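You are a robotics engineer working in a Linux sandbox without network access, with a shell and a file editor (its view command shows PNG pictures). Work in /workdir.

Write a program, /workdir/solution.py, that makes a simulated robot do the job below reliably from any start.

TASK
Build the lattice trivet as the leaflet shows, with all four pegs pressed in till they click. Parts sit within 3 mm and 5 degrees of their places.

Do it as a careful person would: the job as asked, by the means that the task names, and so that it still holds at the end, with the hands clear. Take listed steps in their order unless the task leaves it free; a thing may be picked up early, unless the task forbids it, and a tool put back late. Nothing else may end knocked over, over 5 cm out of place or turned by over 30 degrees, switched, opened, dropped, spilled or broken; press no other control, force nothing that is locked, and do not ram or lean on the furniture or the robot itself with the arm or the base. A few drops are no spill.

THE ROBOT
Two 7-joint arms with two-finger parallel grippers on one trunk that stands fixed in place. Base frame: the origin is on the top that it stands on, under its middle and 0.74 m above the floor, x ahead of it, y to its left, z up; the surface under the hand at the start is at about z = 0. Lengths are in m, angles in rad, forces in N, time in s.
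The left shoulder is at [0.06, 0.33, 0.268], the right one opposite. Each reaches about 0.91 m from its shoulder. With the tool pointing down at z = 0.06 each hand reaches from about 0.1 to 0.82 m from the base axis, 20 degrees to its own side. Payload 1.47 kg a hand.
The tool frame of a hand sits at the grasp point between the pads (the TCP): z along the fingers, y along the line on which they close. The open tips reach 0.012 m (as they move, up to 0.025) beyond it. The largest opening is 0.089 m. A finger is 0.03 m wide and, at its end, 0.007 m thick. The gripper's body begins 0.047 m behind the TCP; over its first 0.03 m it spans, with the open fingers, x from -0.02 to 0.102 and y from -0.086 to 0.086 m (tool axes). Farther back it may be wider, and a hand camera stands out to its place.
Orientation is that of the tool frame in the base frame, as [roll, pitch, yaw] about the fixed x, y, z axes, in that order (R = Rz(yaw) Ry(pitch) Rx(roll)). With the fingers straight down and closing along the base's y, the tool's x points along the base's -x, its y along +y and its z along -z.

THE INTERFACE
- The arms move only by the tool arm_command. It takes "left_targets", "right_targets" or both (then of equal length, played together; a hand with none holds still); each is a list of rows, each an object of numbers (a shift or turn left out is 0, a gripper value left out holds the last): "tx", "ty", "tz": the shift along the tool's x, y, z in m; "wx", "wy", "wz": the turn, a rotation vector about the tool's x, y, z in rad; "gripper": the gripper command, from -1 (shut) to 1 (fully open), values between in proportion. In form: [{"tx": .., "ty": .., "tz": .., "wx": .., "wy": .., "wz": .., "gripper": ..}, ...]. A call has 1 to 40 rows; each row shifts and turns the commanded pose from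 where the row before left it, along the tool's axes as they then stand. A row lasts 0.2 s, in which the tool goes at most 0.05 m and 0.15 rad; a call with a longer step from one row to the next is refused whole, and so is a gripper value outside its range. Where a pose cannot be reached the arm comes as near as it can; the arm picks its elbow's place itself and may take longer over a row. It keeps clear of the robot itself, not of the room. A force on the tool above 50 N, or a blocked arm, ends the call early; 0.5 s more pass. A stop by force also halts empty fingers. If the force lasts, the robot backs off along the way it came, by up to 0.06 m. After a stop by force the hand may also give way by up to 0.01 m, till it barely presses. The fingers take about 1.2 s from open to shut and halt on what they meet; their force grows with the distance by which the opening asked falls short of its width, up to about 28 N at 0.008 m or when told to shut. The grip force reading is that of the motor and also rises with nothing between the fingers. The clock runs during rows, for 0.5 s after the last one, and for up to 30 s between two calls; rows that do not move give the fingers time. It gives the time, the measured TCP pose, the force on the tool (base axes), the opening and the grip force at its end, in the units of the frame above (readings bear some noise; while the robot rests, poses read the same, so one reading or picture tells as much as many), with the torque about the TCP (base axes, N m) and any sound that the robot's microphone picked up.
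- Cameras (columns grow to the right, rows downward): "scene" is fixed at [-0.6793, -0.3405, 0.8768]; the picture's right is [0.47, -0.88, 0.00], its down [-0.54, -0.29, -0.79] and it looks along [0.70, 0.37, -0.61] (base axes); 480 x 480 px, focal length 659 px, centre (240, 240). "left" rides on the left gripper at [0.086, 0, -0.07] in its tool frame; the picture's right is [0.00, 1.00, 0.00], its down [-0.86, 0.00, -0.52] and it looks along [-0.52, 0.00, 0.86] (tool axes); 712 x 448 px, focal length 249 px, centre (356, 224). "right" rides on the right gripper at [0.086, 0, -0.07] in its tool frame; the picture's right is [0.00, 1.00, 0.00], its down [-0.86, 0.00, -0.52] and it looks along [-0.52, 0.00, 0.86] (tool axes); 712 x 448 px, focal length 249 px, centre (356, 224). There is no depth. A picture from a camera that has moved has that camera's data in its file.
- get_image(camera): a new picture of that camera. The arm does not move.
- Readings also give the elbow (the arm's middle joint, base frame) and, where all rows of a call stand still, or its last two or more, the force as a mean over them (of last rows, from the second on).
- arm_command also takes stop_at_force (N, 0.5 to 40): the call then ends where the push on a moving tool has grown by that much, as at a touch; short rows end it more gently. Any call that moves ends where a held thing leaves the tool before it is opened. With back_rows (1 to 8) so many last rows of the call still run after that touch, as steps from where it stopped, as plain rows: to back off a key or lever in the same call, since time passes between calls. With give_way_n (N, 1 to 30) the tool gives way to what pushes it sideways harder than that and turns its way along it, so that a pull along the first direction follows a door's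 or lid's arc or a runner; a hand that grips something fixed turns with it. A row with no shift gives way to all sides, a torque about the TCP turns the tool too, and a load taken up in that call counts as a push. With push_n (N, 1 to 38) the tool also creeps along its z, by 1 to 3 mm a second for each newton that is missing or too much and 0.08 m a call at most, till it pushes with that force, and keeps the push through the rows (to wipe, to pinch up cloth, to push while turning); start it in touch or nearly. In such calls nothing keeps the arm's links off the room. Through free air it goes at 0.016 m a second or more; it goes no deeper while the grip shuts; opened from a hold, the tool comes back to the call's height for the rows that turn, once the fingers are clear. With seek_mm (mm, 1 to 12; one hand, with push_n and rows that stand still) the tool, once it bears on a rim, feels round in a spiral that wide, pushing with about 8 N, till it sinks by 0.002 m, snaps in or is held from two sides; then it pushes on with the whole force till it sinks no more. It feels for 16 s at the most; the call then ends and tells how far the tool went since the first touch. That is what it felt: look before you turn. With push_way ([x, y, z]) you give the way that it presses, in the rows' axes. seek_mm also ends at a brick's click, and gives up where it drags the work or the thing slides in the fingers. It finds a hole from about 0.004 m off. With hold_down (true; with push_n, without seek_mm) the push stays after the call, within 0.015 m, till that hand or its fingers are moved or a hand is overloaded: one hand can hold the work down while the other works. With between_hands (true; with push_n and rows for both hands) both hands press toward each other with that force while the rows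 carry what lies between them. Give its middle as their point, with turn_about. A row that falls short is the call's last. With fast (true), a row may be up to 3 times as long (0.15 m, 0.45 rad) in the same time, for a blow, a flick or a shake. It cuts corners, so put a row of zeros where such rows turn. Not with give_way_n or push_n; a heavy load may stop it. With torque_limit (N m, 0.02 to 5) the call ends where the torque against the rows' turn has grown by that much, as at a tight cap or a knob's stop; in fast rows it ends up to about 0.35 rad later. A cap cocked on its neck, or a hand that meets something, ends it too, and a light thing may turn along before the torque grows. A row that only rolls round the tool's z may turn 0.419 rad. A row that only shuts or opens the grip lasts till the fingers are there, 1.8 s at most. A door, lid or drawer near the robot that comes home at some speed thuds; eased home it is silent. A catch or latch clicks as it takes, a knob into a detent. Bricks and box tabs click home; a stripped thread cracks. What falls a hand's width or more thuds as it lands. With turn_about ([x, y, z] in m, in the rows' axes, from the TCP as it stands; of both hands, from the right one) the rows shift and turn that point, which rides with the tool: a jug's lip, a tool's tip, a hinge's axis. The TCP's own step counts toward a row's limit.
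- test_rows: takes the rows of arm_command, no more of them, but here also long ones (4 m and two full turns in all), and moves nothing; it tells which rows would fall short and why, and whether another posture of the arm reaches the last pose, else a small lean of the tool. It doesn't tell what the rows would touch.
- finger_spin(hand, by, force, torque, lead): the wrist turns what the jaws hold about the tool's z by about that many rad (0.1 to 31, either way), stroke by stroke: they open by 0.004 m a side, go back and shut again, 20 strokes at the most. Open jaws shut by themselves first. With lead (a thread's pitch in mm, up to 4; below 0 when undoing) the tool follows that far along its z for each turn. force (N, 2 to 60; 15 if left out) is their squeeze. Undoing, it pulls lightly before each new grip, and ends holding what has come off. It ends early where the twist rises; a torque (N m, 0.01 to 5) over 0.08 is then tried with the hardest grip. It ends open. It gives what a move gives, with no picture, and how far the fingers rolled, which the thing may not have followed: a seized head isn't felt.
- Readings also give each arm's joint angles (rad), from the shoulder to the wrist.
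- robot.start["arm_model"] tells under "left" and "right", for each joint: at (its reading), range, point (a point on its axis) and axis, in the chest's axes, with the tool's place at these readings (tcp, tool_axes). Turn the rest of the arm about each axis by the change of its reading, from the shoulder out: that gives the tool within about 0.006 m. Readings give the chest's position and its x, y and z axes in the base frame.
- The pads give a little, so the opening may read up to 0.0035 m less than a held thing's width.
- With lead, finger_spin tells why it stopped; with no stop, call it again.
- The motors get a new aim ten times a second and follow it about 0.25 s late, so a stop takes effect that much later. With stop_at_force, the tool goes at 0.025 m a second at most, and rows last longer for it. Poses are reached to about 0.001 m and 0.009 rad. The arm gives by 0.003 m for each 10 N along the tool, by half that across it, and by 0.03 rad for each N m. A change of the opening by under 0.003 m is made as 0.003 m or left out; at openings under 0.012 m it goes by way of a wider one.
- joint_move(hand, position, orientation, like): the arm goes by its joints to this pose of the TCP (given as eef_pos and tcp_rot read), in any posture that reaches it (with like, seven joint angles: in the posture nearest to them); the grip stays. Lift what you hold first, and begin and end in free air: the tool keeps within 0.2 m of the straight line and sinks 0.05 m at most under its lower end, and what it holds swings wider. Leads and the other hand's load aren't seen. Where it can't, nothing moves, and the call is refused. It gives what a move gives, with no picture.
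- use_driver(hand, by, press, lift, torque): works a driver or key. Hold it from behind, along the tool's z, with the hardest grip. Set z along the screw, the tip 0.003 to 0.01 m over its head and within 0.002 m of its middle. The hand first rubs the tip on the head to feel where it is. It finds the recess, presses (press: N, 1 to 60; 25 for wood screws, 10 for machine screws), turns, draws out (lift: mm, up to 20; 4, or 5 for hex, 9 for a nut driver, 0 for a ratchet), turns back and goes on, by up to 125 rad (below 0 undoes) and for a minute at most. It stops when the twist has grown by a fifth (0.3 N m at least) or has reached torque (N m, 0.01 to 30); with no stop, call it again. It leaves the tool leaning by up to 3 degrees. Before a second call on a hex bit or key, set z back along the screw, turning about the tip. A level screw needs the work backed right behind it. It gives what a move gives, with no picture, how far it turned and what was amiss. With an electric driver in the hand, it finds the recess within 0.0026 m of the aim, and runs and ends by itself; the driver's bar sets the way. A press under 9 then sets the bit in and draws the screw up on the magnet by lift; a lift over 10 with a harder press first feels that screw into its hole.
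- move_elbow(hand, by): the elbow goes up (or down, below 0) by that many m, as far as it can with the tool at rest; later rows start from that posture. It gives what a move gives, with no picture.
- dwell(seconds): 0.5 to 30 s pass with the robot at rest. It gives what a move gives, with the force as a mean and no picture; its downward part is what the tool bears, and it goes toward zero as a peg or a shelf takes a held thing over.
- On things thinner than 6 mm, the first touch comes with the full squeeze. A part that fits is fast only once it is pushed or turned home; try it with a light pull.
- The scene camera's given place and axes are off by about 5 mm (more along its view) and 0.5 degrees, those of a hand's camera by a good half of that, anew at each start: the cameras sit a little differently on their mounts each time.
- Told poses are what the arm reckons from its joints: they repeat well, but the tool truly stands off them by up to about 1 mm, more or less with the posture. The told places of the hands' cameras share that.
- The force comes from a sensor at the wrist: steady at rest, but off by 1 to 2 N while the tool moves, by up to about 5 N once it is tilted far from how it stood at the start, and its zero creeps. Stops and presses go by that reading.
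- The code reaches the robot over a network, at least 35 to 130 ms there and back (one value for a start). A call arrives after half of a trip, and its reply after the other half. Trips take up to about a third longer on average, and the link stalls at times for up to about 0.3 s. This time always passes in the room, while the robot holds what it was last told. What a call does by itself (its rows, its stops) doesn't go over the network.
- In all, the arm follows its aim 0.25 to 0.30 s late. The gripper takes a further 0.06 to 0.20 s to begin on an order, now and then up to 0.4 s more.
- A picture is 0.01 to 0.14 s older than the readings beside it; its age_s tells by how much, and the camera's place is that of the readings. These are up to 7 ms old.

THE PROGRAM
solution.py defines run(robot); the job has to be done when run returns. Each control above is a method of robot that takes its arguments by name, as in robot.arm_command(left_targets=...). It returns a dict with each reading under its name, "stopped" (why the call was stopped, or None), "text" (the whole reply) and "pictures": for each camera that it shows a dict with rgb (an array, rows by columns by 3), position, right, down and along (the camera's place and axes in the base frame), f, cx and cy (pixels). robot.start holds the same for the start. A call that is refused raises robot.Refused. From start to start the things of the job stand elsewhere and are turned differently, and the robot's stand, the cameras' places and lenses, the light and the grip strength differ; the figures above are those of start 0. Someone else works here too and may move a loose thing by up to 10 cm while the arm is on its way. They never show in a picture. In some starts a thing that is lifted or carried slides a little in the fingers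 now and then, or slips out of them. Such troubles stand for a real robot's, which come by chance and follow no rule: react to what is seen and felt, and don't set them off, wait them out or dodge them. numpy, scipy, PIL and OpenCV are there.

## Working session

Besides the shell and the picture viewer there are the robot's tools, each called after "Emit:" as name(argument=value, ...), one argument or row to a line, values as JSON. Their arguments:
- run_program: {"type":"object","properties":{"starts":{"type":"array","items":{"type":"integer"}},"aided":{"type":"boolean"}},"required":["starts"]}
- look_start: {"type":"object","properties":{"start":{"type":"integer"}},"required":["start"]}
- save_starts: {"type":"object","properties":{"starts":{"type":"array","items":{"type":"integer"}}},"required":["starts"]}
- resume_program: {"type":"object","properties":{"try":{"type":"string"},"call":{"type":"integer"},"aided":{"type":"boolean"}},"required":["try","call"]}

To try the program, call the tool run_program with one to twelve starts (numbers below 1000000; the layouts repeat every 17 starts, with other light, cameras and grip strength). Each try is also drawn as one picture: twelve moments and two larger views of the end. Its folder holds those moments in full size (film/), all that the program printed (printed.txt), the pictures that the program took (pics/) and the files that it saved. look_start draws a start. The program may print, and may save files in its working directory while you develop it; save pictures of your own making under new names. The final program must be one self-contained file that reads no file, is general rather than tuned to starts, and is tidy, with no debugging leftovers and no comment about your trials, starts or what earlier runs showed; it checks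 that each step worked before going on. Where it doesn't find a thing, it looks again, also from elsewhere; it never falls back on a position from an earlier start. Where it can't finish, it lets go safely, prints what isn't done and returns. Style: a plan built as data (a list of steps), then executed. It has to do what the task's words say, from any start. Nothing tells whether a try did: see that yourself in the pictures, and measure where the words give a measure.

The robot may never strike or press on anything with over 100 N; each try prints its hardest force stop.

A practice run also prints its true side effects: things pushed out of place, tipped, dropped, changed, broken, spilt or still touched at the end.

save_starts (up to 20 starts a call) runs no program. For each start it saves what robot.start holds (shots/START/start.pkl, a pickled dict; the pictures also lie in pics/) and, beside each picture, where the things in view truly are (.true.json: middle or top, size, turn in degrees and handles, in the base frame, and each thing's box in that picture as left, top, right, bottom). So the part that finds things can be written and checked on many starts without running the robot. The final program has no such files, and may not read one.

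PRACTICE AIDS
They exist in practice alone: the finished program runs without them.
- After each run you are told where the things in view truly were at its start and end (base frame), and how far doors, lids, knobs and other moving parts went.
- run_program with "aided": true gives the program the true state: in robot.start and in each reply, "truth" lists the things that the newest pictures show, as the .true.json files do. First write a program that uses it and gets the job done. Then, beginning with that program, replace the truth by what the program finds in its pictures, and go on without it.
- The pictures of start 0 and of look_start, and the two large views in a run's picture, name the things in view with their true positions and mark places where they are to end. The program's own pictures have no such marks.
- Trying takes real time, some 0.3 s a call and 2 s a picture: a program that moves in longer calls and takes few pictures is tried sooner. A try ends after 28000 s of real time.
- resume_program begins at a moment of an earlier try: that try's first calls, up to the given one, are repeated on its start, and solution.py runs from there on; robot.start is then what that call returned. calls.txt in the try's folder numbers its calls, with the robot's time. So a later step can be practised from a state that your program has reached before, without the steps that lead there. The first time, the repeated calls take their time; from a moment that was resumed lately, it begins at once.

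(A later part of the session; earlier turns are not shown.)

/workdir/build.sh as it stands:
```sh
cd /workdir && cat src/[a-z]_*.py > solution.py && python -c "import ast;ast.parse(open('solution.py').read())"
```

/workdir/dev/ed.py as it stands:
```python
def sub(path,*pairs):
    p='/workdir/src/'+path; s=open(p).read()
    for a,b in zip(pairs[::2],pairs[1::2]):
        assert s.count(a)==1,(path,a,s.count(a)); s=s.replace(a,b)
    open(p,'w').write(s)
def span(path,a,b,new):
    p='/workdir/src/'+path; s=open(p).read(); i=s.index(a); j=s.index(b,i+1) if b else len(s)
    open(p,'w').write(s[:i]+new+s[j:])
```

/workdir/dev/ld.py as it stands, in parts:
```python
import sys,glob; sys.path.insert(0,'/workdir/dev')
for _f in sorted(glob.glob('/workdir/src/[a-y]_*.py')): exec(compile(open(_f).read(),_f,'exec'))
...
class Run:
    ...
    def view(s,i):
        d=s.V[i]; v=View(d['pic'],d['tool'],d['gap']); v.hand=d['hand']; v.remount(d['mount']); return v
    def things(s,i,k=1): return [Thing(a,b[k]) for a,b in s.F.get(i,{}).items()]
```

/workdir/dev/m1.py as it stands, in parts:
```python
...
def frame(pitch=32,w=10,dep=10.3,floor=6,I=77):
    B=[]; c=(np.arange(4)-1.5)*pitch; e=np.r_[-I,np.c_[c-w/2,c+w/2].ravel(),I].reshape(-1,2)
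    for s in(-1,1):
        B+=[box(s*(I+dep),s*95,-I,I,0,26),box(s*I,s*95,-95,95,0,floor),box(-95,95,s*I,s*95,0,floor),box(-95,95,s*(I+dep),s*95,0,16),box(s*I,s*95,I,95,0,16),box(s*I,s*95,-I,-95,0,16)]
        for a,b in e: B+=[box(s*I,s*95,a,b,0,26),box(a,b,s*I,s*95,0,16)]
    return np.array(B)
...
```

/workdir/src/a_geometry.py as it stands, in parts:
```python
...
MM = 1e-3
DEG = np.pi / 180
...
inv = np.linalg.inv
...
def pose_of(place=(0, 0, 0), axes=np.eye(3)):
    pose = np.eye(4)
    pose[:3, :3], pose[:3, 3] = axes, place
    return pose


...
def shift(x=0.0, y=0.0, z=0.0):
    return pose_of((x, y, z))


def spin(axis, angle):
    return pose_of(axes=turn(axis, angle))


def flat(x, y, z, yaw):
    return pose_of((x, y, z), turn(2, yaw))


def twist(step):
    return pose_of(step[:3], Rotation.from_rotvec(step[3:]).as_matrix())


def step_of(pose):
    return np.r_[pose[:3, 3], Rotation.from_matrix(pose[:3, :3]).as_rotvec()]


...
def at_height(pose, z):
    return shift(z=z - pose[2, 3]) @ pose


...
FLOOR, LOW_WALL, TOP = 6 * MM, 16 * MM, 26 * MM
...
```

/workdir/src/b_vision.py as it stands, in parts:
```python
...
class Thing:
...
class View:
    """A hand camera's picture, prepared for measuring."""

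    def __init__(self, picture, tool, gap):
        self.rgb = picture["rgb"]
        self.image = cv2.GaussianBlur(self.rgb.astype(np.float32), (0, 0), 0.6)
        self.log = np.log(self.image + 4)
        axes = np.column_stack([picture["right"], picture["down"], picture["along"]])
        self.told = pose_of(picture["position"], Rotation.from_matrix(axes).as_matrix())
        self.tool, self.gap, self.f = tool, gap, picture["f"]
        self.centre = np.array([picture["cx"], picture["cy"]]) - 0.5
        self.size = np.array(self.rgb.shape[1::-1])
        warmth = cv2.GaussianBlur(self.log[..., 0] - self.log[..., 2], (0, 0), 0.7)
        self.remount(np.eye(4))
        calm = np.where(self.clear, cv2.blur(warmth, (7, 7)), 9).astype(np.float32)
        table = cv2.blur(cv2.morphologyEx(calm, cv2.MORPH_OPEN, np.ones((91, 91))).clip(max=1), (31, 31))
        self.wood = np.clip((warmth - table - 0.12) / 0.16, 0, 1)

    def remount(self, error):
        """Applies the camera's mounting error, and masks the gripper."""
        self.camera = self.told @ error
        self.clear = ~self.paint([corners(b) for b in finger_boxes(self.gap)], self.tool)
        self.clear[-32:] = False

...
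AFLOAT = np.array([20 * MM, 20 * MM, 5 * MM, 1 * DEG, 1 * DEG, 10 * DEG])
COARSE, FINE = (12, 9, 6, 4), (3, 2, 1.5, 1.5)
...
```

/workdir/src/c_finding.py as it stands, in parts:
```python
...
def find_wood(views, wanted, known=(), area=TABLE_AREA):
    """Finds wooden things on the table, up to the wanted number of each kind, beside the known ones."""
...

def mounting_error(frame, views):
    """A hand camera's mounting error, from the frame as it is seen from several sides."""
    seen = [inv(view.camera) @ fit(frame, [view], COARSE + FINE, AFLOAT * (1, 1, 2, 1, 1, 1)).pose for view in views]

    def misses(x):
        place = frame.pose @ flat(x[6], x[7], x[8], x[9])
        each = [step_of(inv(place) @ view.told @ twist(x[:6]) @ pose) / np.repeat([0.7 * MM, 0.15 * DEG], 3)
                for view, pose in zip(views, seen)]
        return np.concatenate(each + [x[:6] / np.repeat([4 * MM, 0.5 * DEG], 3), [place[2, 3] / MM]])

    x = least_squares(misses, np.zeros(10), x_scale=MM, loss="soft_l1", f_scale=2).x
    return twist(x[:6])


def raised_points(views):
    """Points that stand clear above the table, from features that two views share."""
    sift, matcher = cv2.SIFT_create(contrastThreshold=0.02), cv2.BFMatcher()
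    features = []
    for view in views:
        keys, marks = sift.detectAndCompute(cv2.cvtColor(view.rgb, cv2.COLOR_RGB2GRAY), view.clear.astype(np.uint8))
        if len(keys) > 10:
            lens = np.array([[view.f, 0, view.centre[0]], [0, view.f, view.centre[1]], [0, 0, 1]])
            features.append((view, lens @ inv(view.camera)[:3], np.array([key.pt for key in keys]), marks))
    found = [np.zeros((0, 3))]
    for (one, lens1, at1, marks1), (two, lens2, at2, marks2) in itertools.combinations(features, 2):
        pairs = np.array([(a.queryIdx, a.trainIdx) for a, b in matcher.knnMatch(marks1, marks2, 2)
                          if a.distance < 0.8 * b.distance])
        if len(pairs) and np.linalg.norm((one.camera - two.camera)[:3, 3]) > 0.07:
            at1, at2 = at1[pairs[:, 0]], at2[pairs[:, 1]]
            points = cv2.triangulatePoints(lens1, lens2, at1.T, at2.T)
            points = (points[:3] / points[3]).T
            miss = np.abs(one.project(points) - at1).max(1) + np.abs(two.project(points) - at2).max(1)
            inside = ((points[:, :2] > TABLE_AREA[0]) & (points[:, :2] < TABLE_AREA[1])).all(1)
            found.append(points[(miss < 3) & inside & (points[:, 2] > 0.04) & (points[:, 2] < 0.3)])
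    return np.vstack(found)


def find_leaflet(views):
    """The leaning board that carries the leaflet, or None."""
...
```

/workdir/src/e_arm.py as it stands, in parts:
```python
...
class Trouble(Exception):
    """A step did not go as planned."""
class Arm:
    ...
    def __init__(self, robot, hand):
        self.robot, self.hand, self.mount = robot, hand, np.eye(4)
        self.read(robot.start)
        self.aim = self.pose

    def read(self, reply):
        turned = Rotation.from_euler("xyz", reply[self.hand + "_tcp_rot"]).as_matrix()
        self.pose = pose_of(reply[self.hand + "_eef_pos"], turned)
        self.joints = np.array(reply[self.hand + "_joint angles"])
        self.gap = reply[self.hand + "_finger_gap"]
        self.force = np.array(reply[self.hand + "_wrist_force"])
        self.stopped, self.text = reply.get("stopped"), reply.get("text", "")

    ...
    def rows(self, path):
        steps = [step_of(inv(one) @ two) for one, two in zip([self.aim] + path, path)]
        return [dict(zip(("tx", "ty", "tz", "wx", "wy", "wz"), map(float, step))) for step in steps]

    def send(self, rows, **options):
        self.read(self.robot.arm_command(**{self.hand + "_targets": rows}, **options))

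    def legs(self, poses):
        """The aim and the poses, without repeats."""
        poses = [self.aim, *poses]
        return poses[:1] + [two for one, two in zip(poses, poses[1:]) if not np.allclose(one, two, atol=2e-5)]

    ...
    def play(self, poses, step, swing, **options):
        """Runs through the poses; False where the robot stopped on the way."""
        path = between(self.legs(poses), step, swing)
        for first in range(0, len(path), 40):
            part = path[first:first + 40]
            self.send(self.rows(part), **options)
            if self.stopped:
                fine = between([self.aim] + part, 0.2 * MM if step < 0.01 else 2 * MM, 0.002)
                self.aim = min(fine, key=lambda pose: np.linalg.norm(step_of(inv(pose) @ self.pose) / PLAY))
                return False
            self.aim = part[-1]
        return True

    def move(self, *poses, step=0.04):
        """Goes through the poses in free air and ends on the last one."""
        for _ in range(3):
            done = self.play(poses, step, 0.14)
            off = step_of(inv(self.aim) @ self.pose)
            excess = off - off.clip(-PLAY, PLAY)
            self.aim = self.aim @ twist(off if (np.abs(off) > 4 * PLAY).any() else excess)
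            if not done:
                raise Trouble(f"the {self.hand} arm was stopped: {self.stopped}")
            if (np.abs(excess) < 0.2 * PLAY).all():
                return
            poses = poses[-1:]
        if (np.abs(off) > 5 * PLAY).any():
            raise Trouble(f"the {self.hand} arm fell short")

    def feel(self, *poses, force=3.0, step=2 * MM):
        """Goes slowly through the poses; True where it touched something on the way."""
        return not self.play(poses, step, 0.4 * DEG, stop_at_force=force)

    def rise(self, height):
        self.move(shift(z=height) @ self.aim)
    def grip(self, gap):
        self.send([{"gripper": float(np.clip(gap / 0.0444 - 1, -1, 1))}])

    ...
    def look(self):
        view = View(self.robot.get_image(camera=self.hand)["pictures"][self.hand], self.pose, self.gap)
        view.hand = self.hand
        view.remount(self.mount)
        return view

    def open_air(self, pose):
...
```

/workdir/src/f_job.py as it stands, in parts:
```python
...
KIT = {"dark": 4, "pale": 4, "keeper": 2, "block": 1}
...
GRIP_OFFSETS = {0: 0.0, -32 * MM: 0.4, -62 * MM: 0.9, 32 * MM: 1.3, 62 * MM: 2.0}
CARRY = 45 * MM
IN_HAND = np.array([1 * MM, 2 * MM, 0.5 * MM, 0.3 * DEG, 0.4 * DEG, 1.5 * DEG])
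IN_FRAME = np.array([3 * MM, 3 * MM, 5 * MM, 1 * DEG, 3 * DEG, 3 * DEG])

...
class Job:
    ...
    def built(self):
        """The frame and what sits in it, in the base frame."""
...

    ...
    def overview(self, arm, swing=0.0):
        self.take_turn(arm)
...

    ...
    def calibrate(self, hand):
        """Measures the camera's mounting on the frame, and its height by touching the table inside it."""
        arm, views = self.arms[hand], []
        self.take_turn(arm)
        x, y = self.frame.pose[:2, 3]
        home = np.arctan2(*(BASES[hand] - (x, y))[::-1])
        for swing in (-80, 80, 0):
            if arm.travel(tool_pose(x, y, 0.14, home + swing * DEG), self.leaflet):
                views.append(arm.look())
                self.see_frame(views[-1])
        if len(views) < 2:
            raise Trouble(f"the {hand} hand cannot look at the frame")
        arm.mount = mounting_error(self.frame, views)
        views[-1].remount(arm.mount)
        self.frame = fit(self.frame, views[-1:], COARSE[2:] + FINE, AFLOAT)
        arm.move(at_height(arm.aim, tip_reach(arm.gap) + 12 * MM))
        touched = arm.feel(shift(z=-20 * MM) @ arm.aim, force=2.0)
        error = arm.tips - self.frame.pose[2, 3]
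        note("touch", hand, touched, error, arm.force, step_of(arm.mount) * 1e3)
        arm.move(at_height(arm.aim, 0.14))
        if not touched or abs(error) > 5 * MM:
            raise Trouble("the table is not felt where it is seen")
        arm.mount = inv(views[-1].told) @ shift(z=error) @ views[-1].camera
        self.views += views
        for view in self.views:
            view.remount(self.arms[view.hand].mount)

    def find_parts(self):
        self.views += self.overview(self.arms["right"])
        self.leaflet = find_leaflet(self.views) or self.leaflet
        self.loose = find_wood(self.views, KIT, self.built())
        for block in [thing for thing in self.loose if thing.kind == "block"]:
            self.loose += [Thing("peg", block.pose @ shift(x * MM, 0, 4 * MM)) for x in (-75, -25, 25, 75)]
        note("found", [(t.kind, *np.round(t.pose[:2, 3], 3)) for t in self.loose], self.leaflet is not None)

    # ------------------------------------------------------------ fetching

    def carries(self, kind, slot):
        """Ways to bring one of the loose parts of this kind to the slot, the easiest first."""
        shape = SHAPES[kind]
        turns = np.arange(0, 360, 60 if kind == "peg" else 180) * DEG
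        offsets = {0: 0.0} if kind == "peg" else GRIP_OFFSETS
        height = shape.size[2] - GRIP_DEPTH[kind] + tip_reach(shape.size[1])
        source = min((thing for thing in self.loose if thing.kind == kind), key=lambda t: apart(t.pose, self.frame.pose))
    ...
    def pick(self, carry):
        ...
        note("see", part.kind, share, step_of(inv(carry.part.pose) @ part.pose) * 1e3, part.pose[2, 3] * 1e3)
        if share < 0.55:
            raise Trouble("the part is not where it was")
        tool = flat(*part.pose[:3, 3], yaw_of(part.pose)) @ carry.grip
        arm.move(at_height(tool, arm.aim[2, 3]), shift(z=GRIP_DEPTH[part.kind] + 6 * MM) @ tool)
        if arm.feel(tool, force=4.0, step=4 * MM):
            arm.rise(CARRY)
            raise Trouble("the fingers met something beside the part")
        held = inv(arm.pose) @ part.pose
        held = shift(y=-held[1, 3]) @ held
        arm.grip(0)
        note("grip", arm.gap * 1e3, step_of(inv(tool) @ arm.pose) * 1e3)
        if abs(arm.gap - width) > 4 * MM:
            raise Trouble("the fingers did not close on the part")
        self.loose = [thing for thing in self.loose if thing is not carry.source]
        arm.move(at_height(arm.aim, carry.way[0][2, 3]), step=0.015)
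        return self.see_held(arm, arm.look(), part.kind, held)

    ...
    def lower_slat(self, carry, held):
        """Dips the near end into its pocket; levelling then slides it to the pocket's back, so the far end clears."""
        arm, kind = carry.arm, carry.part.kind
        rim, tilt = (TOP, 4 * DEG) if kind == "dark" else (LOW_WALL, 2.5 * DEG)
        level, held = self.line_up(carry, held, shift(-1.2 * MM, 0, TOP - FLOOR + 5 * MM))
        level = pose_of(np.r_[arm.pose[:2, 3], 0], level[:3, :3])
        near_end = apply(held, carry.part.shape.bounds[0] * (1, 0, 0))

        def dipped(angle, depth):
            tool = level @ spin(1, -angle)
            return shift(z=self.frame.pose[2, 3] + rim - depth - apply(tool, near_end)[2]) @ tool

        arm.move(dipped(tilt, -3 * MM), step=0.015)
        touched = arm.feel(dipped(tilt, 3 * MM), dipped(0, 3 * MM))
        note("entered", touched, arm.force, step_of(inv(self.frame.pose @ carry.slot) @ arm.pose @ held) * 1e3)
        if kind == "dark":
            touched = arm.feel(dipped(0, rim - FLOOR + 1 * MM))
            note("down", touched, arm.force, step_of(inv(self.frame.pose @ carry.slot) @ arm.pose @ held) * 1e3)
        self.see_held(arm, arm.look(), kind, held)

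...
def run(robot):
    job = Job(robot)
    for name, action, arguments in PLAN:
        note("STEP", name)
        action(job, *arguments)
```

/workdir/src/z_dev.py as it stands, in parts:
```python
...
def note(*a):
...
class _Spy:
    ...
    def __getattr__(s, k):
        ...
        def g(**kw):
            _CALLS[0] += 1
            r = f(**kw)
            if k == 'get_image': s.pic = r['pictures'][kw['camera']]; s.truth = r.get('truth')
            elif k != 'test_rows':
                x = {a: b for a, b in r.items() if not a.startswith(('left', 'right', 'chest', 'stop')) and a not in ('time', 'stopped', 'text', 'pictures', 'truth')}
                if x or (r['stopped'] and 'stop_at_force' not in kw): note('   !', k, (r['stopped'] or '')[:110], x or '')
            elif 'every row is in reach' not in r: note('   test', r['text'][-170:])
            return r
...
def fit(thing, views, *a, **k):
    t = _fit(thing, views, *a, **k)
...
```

```bash
cd /workdir && python - <<'E'
import sys; sys.path.insert(0,'/workdir/dev')
from ed import *
sub('b_vision.py','''    def __init__(self, picture, tool, gap):
''','''    def __init__(self, picture, hand, tool, gap, mount):
''','''        axes = np.column_stack([picture["right"], picture["down"], picture["along"]])
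        self.told = pose_of(picture["position"], Rotation.from_matrix(axes).as_matrix())
        self.tool, self.gap, self.f = tool, gap, picture["f"]
''','''        self.hand, self.tool, self.gap, self.f = hand, tool, gap, picture["f"]
''','self.remount(np.eye(4))','self.remount(mount)','''    def remount(self, error):
        """Applies the camera's mounting error, and masks the gripper."""
        self.camera = self.told @ error
''','''    def remount(self, mount):
        """Sets the camera's pose in the tool's frame, and masks the gripper."""
        self.camera = self.tool @ mount
''')
span('c_finding.py','def mounting_error','def raised_points','''def true_mount(mount, frame, views):
    """A hand camera's pose in the tool's frame, refined from the frame as it is seen from several sides."""
    seen = [inv(view.camera) @ fit(frame, [view], COARSE + FINE, AFLOAT * (1, 1, 2, 1, 1, 1)).pose for view in views]

    def misses(x):
        place = frame.pose @ flat(*x[6:])
        each = [step_of(inv(place) @ view.tool @ mount @ twist(x[:6]) @ pose) / np.repeat([0.7 * MM, 0.15 * DEG], 3)
                for view, pose in zip(views, seen)]
        return np.concatenate(each + [x[:6] / np.repeat([4 * MM, 0.5 * DEG], 3), [place[2, 3] / MM]])

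    return mount @ twist(least_squares(misses, np.zeros(10), x_scale=MM, loss="soft_l1", f_scale=2).x[:6])


''')
sub('e_arm.py','''        self.robot, self.hand, self.mount = robot, hand, np.eye(4)
        self.read(robot.start)
        self.aim = self.pose
''','''        self.robot, self.hand = robot, hand
        self.read(robot.start)
        self.aim = self.pose
        picture = robot.start["pictures"][hand]
        axes = Rotation.from_matrix(np.column_stack([picture[axis] for axis in ("right", "down", "along")]))
        self.mount = inv(self.pose) @ pose_of(picture["position"], axes.as_matrix())
''','''            self.send(self.rows(part), **options)
            if self.stopped:
''','''            self.send(self.rows(part), **options)
            if self.stopped and "row's line" not in self.stopped:
                self.aim = self.pose
                raise Trouble(f"the {self.hand} arm {self.stopped}")
            if self.stopped:
''','''            done = self.play(poses, step, 0.14)
''','''            self.play(poses, step, 0.14)
            self.settle()
''','''            if not done:
                raise Trouble(f"the {self.hand} arm was stopped: {self.stopped}")
''','','''    def legs(self''','''    def settle(self):
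        self.read(self.robot.dwell(seconds=0.5))

    def legs(self''','''        self.aim = self.pose
        return not self.stopped
''','''        arrived = not self.stopped
        self.settle()
        self.aim = self.pose
        return arrived
''','''        view = View(self.robot.get_image(camera=self.hand)["pictures"][self.hand], self.pose, self.gap)
        view.hand = self.hand
        view.remount(self.mount)
        return view
''','''        picture = self.robot.get_image(camera=self.hand)["pictures"][self.hand]
        return View(picture, self.hand, self.pose, self.gap, self.mount)
''','False where the robot stopped on the way','False where it stopped at a touch that was asked for')
sub('f_job.py','arm.mount = mounting_error(self.frame, views)','arm.mount = true_mount(arm.mount, self.frame, views)',
'arm.mount = inv(views[-1].told) @','arm.mount = inv(views[-1].tool) @',
'''        error = arm.tips''','''        arm.settle()
        error = arm.tips''',
'''        held = inv(arm.pose) @ part.pose
        held = shift''','''        arm.settle()
        held = inv(arm.pose) @ part.pose
        held = shift''',
'''        arm.move(dipped(tilt, -3 * MM), step=0.015)
        touched = arm.feel(dipped(tilt, 3 * MM), dipped(0, 3 * MM))
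        note("entered", touched, arm.force, step_of(inv(self.frame.pose @ carry.slot) @ arm.pose @ held) * 1e3)
        if kind == "dark":
            touched = arm.feel(dipped(0, rim - FLOOR + 1 * MM))
            note("down", touched, arm.force, step_of(inv(self.frame.pose @ carry.slot) @ arm.pose @ held) * 1e3)
''','''        for _ in range(3):
            arm.move(dipped(tilt, -3 * MM), step=0.015)
            aside = (inv(self.frame.pose @ carry.slot) @ arm.pose @ held)[1, 3]
            note("tilted", step_of(inv(self.frame.pose @ carry.slot) @ arm.pose @ held) * 1e3)
            roll = np.round(aside / held[2, 3] / TURN_STEP) * TURN_STEP
            if abs(aside) < 0.2 * MM:
                break
            level = level @ spin(0, roll)
        for goal in [dipped(tilt, 3 * MM), dipped(0, 3 * MM)] + [dipped(0, rim - FLOOR - 0.5 * MM)] * (kind == "dark"):
            for force in (4, 9):
                touched = arm.feel(goal, force=force)
                note("entered", touched, arm.force, step_of(inv(self.frame.pose @ carry.slot) @ arm.pose @ held) * 1e3)
                if not touched:
                    break
            else:
                break
        arm.settle()
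''','CARRY = 45 * MM\n','CARRY = 45 * MM\nTURN_STEP = 0.5 * DEG\n')
span('f_job.py','    def find_parts','    # ------------------------------------------------------------ fetching','''    def missing(self):
        counts = {kind: count - sum(thing.kind == kind for thing in self.loose + self.placed)
                  for kind, count in KIT.items()}
        return {kind: count for kind, count in counts.items() if count > 0}

    def take_stock(self, views):
        """Adds the missing parts that the views show to the loose ones."""
        found = find_wood(views, self.missing(), self.built() + [t for t in self.loose if t.kind != "peg"])
        self.loose += found
        for block in [thing for thing in found if thing.kind == "block"]:
            self.loose += [Thing("peg", block.pose @ shift(x * MM, 0, 4 * MM)) for x in (-75, -25, 25, 75)]
        note("found", [(t.kind, *np.round(t.pose[:2, 3], 3)) for t in found], self.leaflet is not None, self.missing())

    def find_parts(self):
        self.views += self.overview(self.arms["right"])
        self.leaflet = find_leaflet(self.views) or self.leaflet
        self.take_stock(self.views)

    def recover(self):
        """Clears the hands and looks at the table anew."""
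        for arm in self.arms.values():
            if arm.pose[2, 3] < 0.2:
                arm.grip(30 * MM)
                arm.move(at_height(arm.aim, 0.14))
                arm.look()
                arm.grip(22 * MM)
        views = self.overview(self.arms["left"]) + self.overview(self.arms["right"])
        for self.frame in find_wood(views, {"frame": 1}):
            note("frame", self.frame.pose[:2, 3] * 1e3)
        self.loose = []
        self.take_stock(views)

''')
sub('f_job.py','''        note("STEP", name)
        action(job, *arguments)
''','''        note("STEP", name)
        for attempt in range(3):
            try:
                action(job, *arguments)
                break
            except Trouble as trouble:
                note("TROUBLE", trouble)
                job.recover()
        else:
            return
''')
sub('z_dev.py',"if x or (r['stopped'] and 'stop_at_force' not in kw)","if x or (r.get('stopped') and 'stop_at_force' not in kw)","(r['stopped'] or '')","(r.get('stopped') or '')")
s=open('/workdir/dev/ld.py').read()
s=s.replace("v=View(d['pic'],d['tool'],d['gap']); v.hand=d['hand']; v.remount(d['mount']); return v","return View(d['pic'],d['hand'],d['tool'],d['gap'],d['mount'])")
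open('/workdir/dev/ld.py','w').write(s)
E
sh build.sh
```

```text
(no output)
```

Emit:
run_program(
  starts=[1],
  aided=true,
)

```text
start 1: the program ran to its end; ended at 92 s after 70 calls; force stops 0; side effects: none; picture: runs/013_start1/film.png
truly, at the start (base frame, m): trivet frame middle [0.267, 0.173, 0.013], turned -147.0 degrees; dark slat middle [0.304, 0.328, 0.01], turned -47.0 degrees; pale slat middle [0.181, 0.056, 0.01], turned -42.0 degrees; dark slat middle [0.491, 0.228, 0.01], turned -60.0 degrees; pale slat middle [0.236, -0.053, 0.01], turned -47.0 degrees; dark slat middle [0.476, 0.334, 0.01], turned -45.0 degrees; pale slat middle [0.083, 0.083, 0.01], turned -34.0 degrees; dark slat middle [0.484, 0.395, 0.01], turned -39.0 degrees; pale slat middle [0.168, -0.095, 0.01], turned -49.0 degrees; keeper bar middle [0.528, 0.45, 0.005], turned -44.0 degrees; keeper bar middle [0.098, -0.144, 0.005], turned -68.0 degrees; black peg middle [0.461, 0.123, 0.019], turned -141.0 degrees; black peg middle [0.421, 0.092, 0.019], turned -141.0 degrees; black peg middle [0.382, 0.06, 0.019], turned -141.0 degrees; black peg middle [0.343, 0.029, 0.019], turned -141.0 degrees; lattice trivet leaflet middle [0.551, -0.005, 0.133], turned -132.0 degrees
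truly, at the end (base frame, m): trivet frame middle [0.267, 0.173, 0.013], turned -147.0 degrees; dark slat middle [0.304, 0.328, 0.01], turned -47.0 degrees; pale slat middle [0.181, 0.056, 0.01], turned -42.0 degrees; dark slat middle [0.491, 0.228, 0.01], turned -60.0 degrees; pale slat middle [0.236, -0.053, 0.01], turned -47.0 degrees; dark slat middle [0.476, 0.334, 0.01], turned -45.0 degrees; pale slat middle [0.083, 0.083, 0.01], turned -34.0 degrees; dark slat middle [0.484, 0.395, 0.01], turned -39.0 degrees; pale slat middle [0.168, -0.095, 0.01], turned -49.0 degrees; keeper bar middle [0.528, 0.45, 0.005], turned -44.0 degrees; keeper bar middle [0.098, -0.144, 0.005], turned -68.0 degrees; black peg middle [0.461, 0.123, 0.019], turned -141.0 degrees; black peg middle [0.421, 0.092, 0.019], turned -141.0 degrees; black peg middle [0.382, 0.06, 0.019], turned -141.0 degrees; black peg middle [0.343, 0.029, 0.019], turned -141.0 degrees; peg block middle [0.402, 0.076, 0.009], turned -141.0 degrees
ep, 0.14)
    ~~~~~~~~~^^^^^^^^^^^^^^^^^^^
  File "solution.py", line 717, in play
    raise Trouble(f"the {self.hand} arm {self.stopped}")
<run_path>.Trouble: the right arm stopped in row 3 (right hand): the arm was blocked (forearm on something outside); the commanded pose is now the measured one

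real 61 views 9
```

```bash
cd /workdir && cut -c1-150 runs/013_start1/log.txt | grep -v '\] plan\|\] grip\|\] frame\|\] see' | head -120
```

```text
[0|0] STEP raise the hands
[0|6] STEP find the frame
[3|23] STEP calibrate the left hand
[6|43] touch left True 6.155e-05 [-0.1  0.3  0.8] [  86.66    0.94  -70.18 -423.36 -423.68 1530.17]
[6|45] STEP calibrate the right hand
[9|64] touch right True 0.0001968 [ 0.2 -0.3  0.1] [  88.32   -2.47  -69.77 -423.35 -426.24 1530.78]
[9|66] STEP find the parts
[9|68]    ! arm_command stopped in row 14 (right hand): the arm was blocked (forearm on something outside); the commanded pose is now  {'the right for
[9|68] TROUBLE the right arm stopped in row 14 (right hand): the arm was blocked (forearm on something outside); the commanded pose is now the measure
[9|70]    ! arm_command stopped in row 3 (right hand): the arm was blocked (forearm on something outside); the commanded pose is now t {'the right for
[9|70] Traceback (most recent call last):
  File "solution.py", line 1115, in run
    action(job, *arguments)
    ~~~~~~^^^^^^^^^^^^^^^^^
  File "solution.py", line 904, in find_parts
    self.views += self.overview(self.arms["right"])
                  ~~~~~~~~~~~~~^^^^^^^^^^^^^^^^^^^^
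  File "solution.py", line 841, in overview
    if arm.travel(tool_pose(x, y, HIGH, yaw * DEG + swing, tilt * DEG), self.leaflet)]
       ~~~~~~~~~~^^^^^^^^^^^^^^^^^^^^^^^^^^^^^^^^^^^^^^^^^^^^^^^^^^^^^^^^^^^^^^^^^^^^
  File "solution.py", line 785, in travel
    if self.drive(goal, leaflet, then):
       ~~~~~~~~~~^^^^^^^^^^^^^^^^^^^^^
  File "solution.py", line 779, in drive
    self.move(*poses)
    ~~~~~~~~~^^^^^^^^
  File "solution.py", line 728, in move
    self.play(poses, step, 0.14)
    ~~~~~~~~~^^^^^^^^^^^^^^^^^^^
  File "solution.py", line 717, in play
    raise Trouble(f"the {self.hand} arm {self.stopped}")
<run_path>.Trouble: the right arm stopped in row 14 (right hand): the arm was blocked (forearm on something outside); the commanded pose is now the me

During handling of the above exception, another exception occurred:

Traceback (most recent call last):
  File "solution.py", line 1157, in run
    try: _run(_Spy(robot))
         ~~~~^^^^^^^^^^^^^
  File "solution.py", line 1119, in run
    job.recover()
    ~~~~~~~~~~~^^
  File "solution.py", line 916, in recover
    views = self.overview(self.arms["left"]) + self.overview(self.arms["right"])
            ~~~~~~~~~~~~~^^^^^^^^^^^^^^^^^^^
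  File "solution.py", line 839, in overview
    self.take_turn(arm)
    ~~~~~~~~~~~~~~^^^^^
  File "solution.py", line 835, in take_turn
    if not other.travel(PARK[other.hand], self.leaflet):
           ~~~~~~~~~~~~^^^^^^^^^^^^^^^^^^^^^^^^^^^^^^^^
  File "solution.py", line 785, in travel
    if self.drive(goal, leaflet, then):
       ~~~~~~~~~~^^^^^^^^^^^^^^^^^^^^^
  File "solution.py", line 779, in drive
    self.move(*poses)
    ~~~~~~~~~^^^^^^^^
  File "solution.py", line 728, in move
    self.play(poses, step, 0.14)
    ~~~~~~~~~^^^^^^^^^^^^^^^^^^^
  File "solution.py", line 717, in play
    raise Trouble(f"the {self.hand} arm {self.stopped}")
<run_path>.Trouble: the right arm stopped in row 3 (right hand): the arm was blocked (forearm on something outside); the commanded pose is now the mea
```

```bash
cd /workdir && grep '  !' runs/013_start1/log.txt | cut -c130-400; python - <<'E'
import cv2
im=cv2.imread('/workdir/runs/013_start1/film.png'); cv2.imwrite('/workdir/dev/z.png',im[600:])
E
```

```text
 now  {'the right forearm leant on something, up to 112 N': '', 'hardest press of base, trunk or arm so far': '85 N'}
now t {'the right forearm leant on something, up to 45 N': '', 'hardest press of base, trunk or arm so far': '85 N'}
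```

View /workdir/dev/z.png

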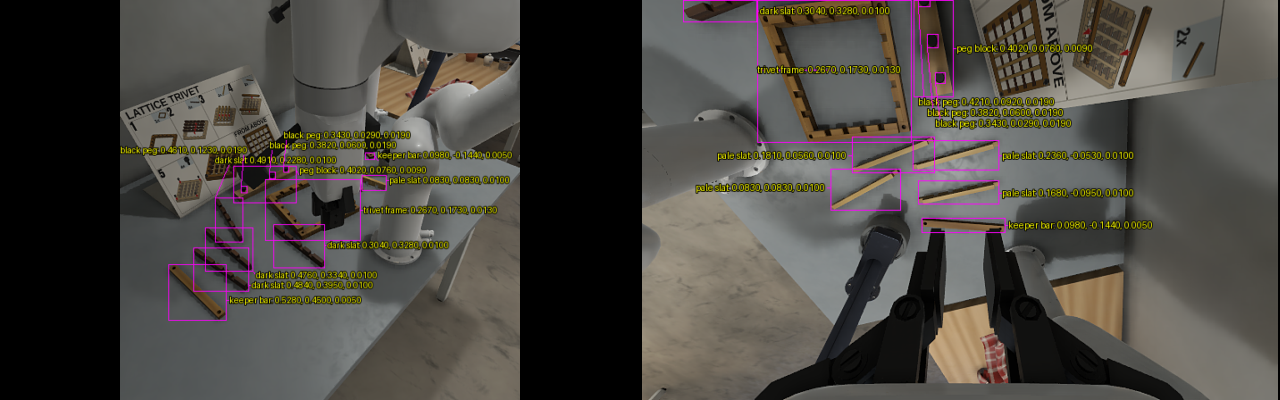

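```bash
cd /workdir && tail -6 runs/013_start1/calls.txt; cat > solution.py <<'E'
def run(robot):
    print({k:v for k,v in robot.start.items() if k.startswith('right') or k=='text'})
    for c in ('scene',): robot.get_image(camera=c)
E
```

```text
65 85.8 s arm_command
66 86.9 s dwell
67 87.1 s test_rows
68 90.4 s arm_command
69 90.5 s test_rows
70 92.4 s arm_command
```

Emit:
resume_program(
  try="013_start1",
  call=68,
)

```text
start 1: the program ran to its end; ended at 90 s after 1 calls; force stops 0; side effects: none; picture: runs/014_start1/film.png
truly, at the start (base frame, m): trivet frame middle [0.267, 0.173, 0.013], turned -147.0 degrees; dark slat middle [0.304, 0.328, 0.01], turned -47.0 degrees; pale slat middle [0.181, 0.056, 0.01], turned -42.0 degrees; dark slat middle [0.491, 0.228, 0.01], turned -60.0 degrees; pale slat middle [0.236, -0.053, 0.01], turned -47.0 degrees; dark slat middle [0.476, 0.334, 0.01], turned -45.0 degrees; pale slat middle [0.083, 0.083, 0.01], turned -34.0 degrees; dark slat middle [0.484, 0.395, 0.01], turned -39.0 degrees; pale slat middle [0.168, -0.095, 0.01], turned -49.0 degrees; keeper bar middle [0.528, 0.45, 0.005], turned -44.0 degrees; keeper bar middle [0.098, -0.144, 0.005], turned -68.0 degrees; black peg middle [0.461, 0.123, 0.019], turned -141.0 degrees; black peg middle [0.421, 0.092, 0.019], turned -141.0 degrees; black peg middle [0.382, 0.06, 0.019], turned -141.0 degrees; black peg middle [0.343, 0.029, 0.019], turned -141.0 degrees; lattice trivet leaflet middle [0.551, -0.005, 0.133], turned -132.0 degrees
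truly, at the end (base frame, m): trivet frame middle [0.267, 0.173, 0.013], turned -147.0 degrees; dark slat middle [0.304, 0.328, 0.01], turned -47.0 degrees; pale slat middle [0.181, 0.056, 0.01], turned -42.0 degrees; dark slat middle [0.491, 0.228, 0.01], turned -60.0 degrees; pale slat middle [0.236, -0.053, 0.01], turned -47.0 degrees; dark slat middle [0.476, 0.334, 0.01], turned -45.0 degrees; pale slat middle [0.083, 0.083, 0.01], turned -34.0 degrees; dark slat middle [0.484, 0.395, 0.01], turned -39.0 degrees; pale slat middle [0.168, -0.095, 0.01], turned -49.0 degrees; keeper bar middle [0.528, 0.45, 0.005], turned -44.0 degrees; keeper bar middle [0.098, -0.144, 0.005], turned -68.0 degrees; black peg middle [0.461, 0.123, 0.019], turned -141.0 degrees; black peg middle [0.421, 0.092, 0.019], turned -141.0 degrees; black peg middle [0.382, 0.06, 0.019], turned -141.0 degrees; black peg middle [0.343, 0.029, 0.019], turned -141.0 degrees; peg block middle [0.402, 0.076, 0.009], turned -141.0 degrees
{'text': "time: 90.4\nleft_eef_pos: [0.2503, 0.5795, 0.36]\nleft_tcp_rot: [-3.142, 0.002, 0.347]\nleft_wrist_force: [0.2, -0.2, 0.3]\nleft_wrist_torque: [0.02, 0.02, 0.0]\nleft_finger_gap: 0.0219\nleft_gripper_force: 0.0\nleft_joint angles: [0.187, -0.815, -0.675, 2.131, -0.476, 1.689, -0.028]\nleft_elbow: [-0.1163, 0.397, 0.4991]\nright_eef_pos: [0.2684, -0.0425, 0.3622]\nright_tcp_rot: [3.122, -0.08, 0.48]\nright_wrist_force: [2.7, -1.1, -1.2]\nright_wrist_torque: [0.11, 0.3, 0.01]\nright_finger_gap: 0.0216\nright_gripper_force: 0.1\nright_joint angles: [-0.993, 0.756, 2.391, 2.073, -0.569, 1.634, 1.019]\nright_elbow: [0.1849, -0.4551, 0.5079]\nright joints allow a turn about the tool's z of: [2.443, -4.712]\nthe right forearm leant on something, up to 112 N\nchest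 position: [0.0002, -0.0002, 0.268]\nchest axes: [[1.0, 0.0, -0.0001], [0.0, 1.0, -0.0001], [0.0001, 0.0001, 1.0]]\nhardest press of base, trunk or arm so far: 85 N\nstops so far: 1\nstopped in row 14 (right hand): the arm was blocked (forearm on something outside); the commanded pose is now the measured one", 'right_eef_pos': [0.2684, -0.0425, 0.3622], 'right_tcp_rot': [3.122, -0.08, 0.48], 'right_wrist_force': [2.7, -1.1, -1.2], 'right_wrist_torque': [0.11, 0.3, 0.01], 'right_finger_gap': 0.0216, 'right_gripper_force': 0.1, 'right_joint angles': [-0.993, 0.756, 2.391, 2.073, -0.569, 1.634, 1.019], 'right_elbow': [0.1849, -0.4551, 0.5079], "right joints allow a turn about the tool's z of": [2.443, -4.712]}
```

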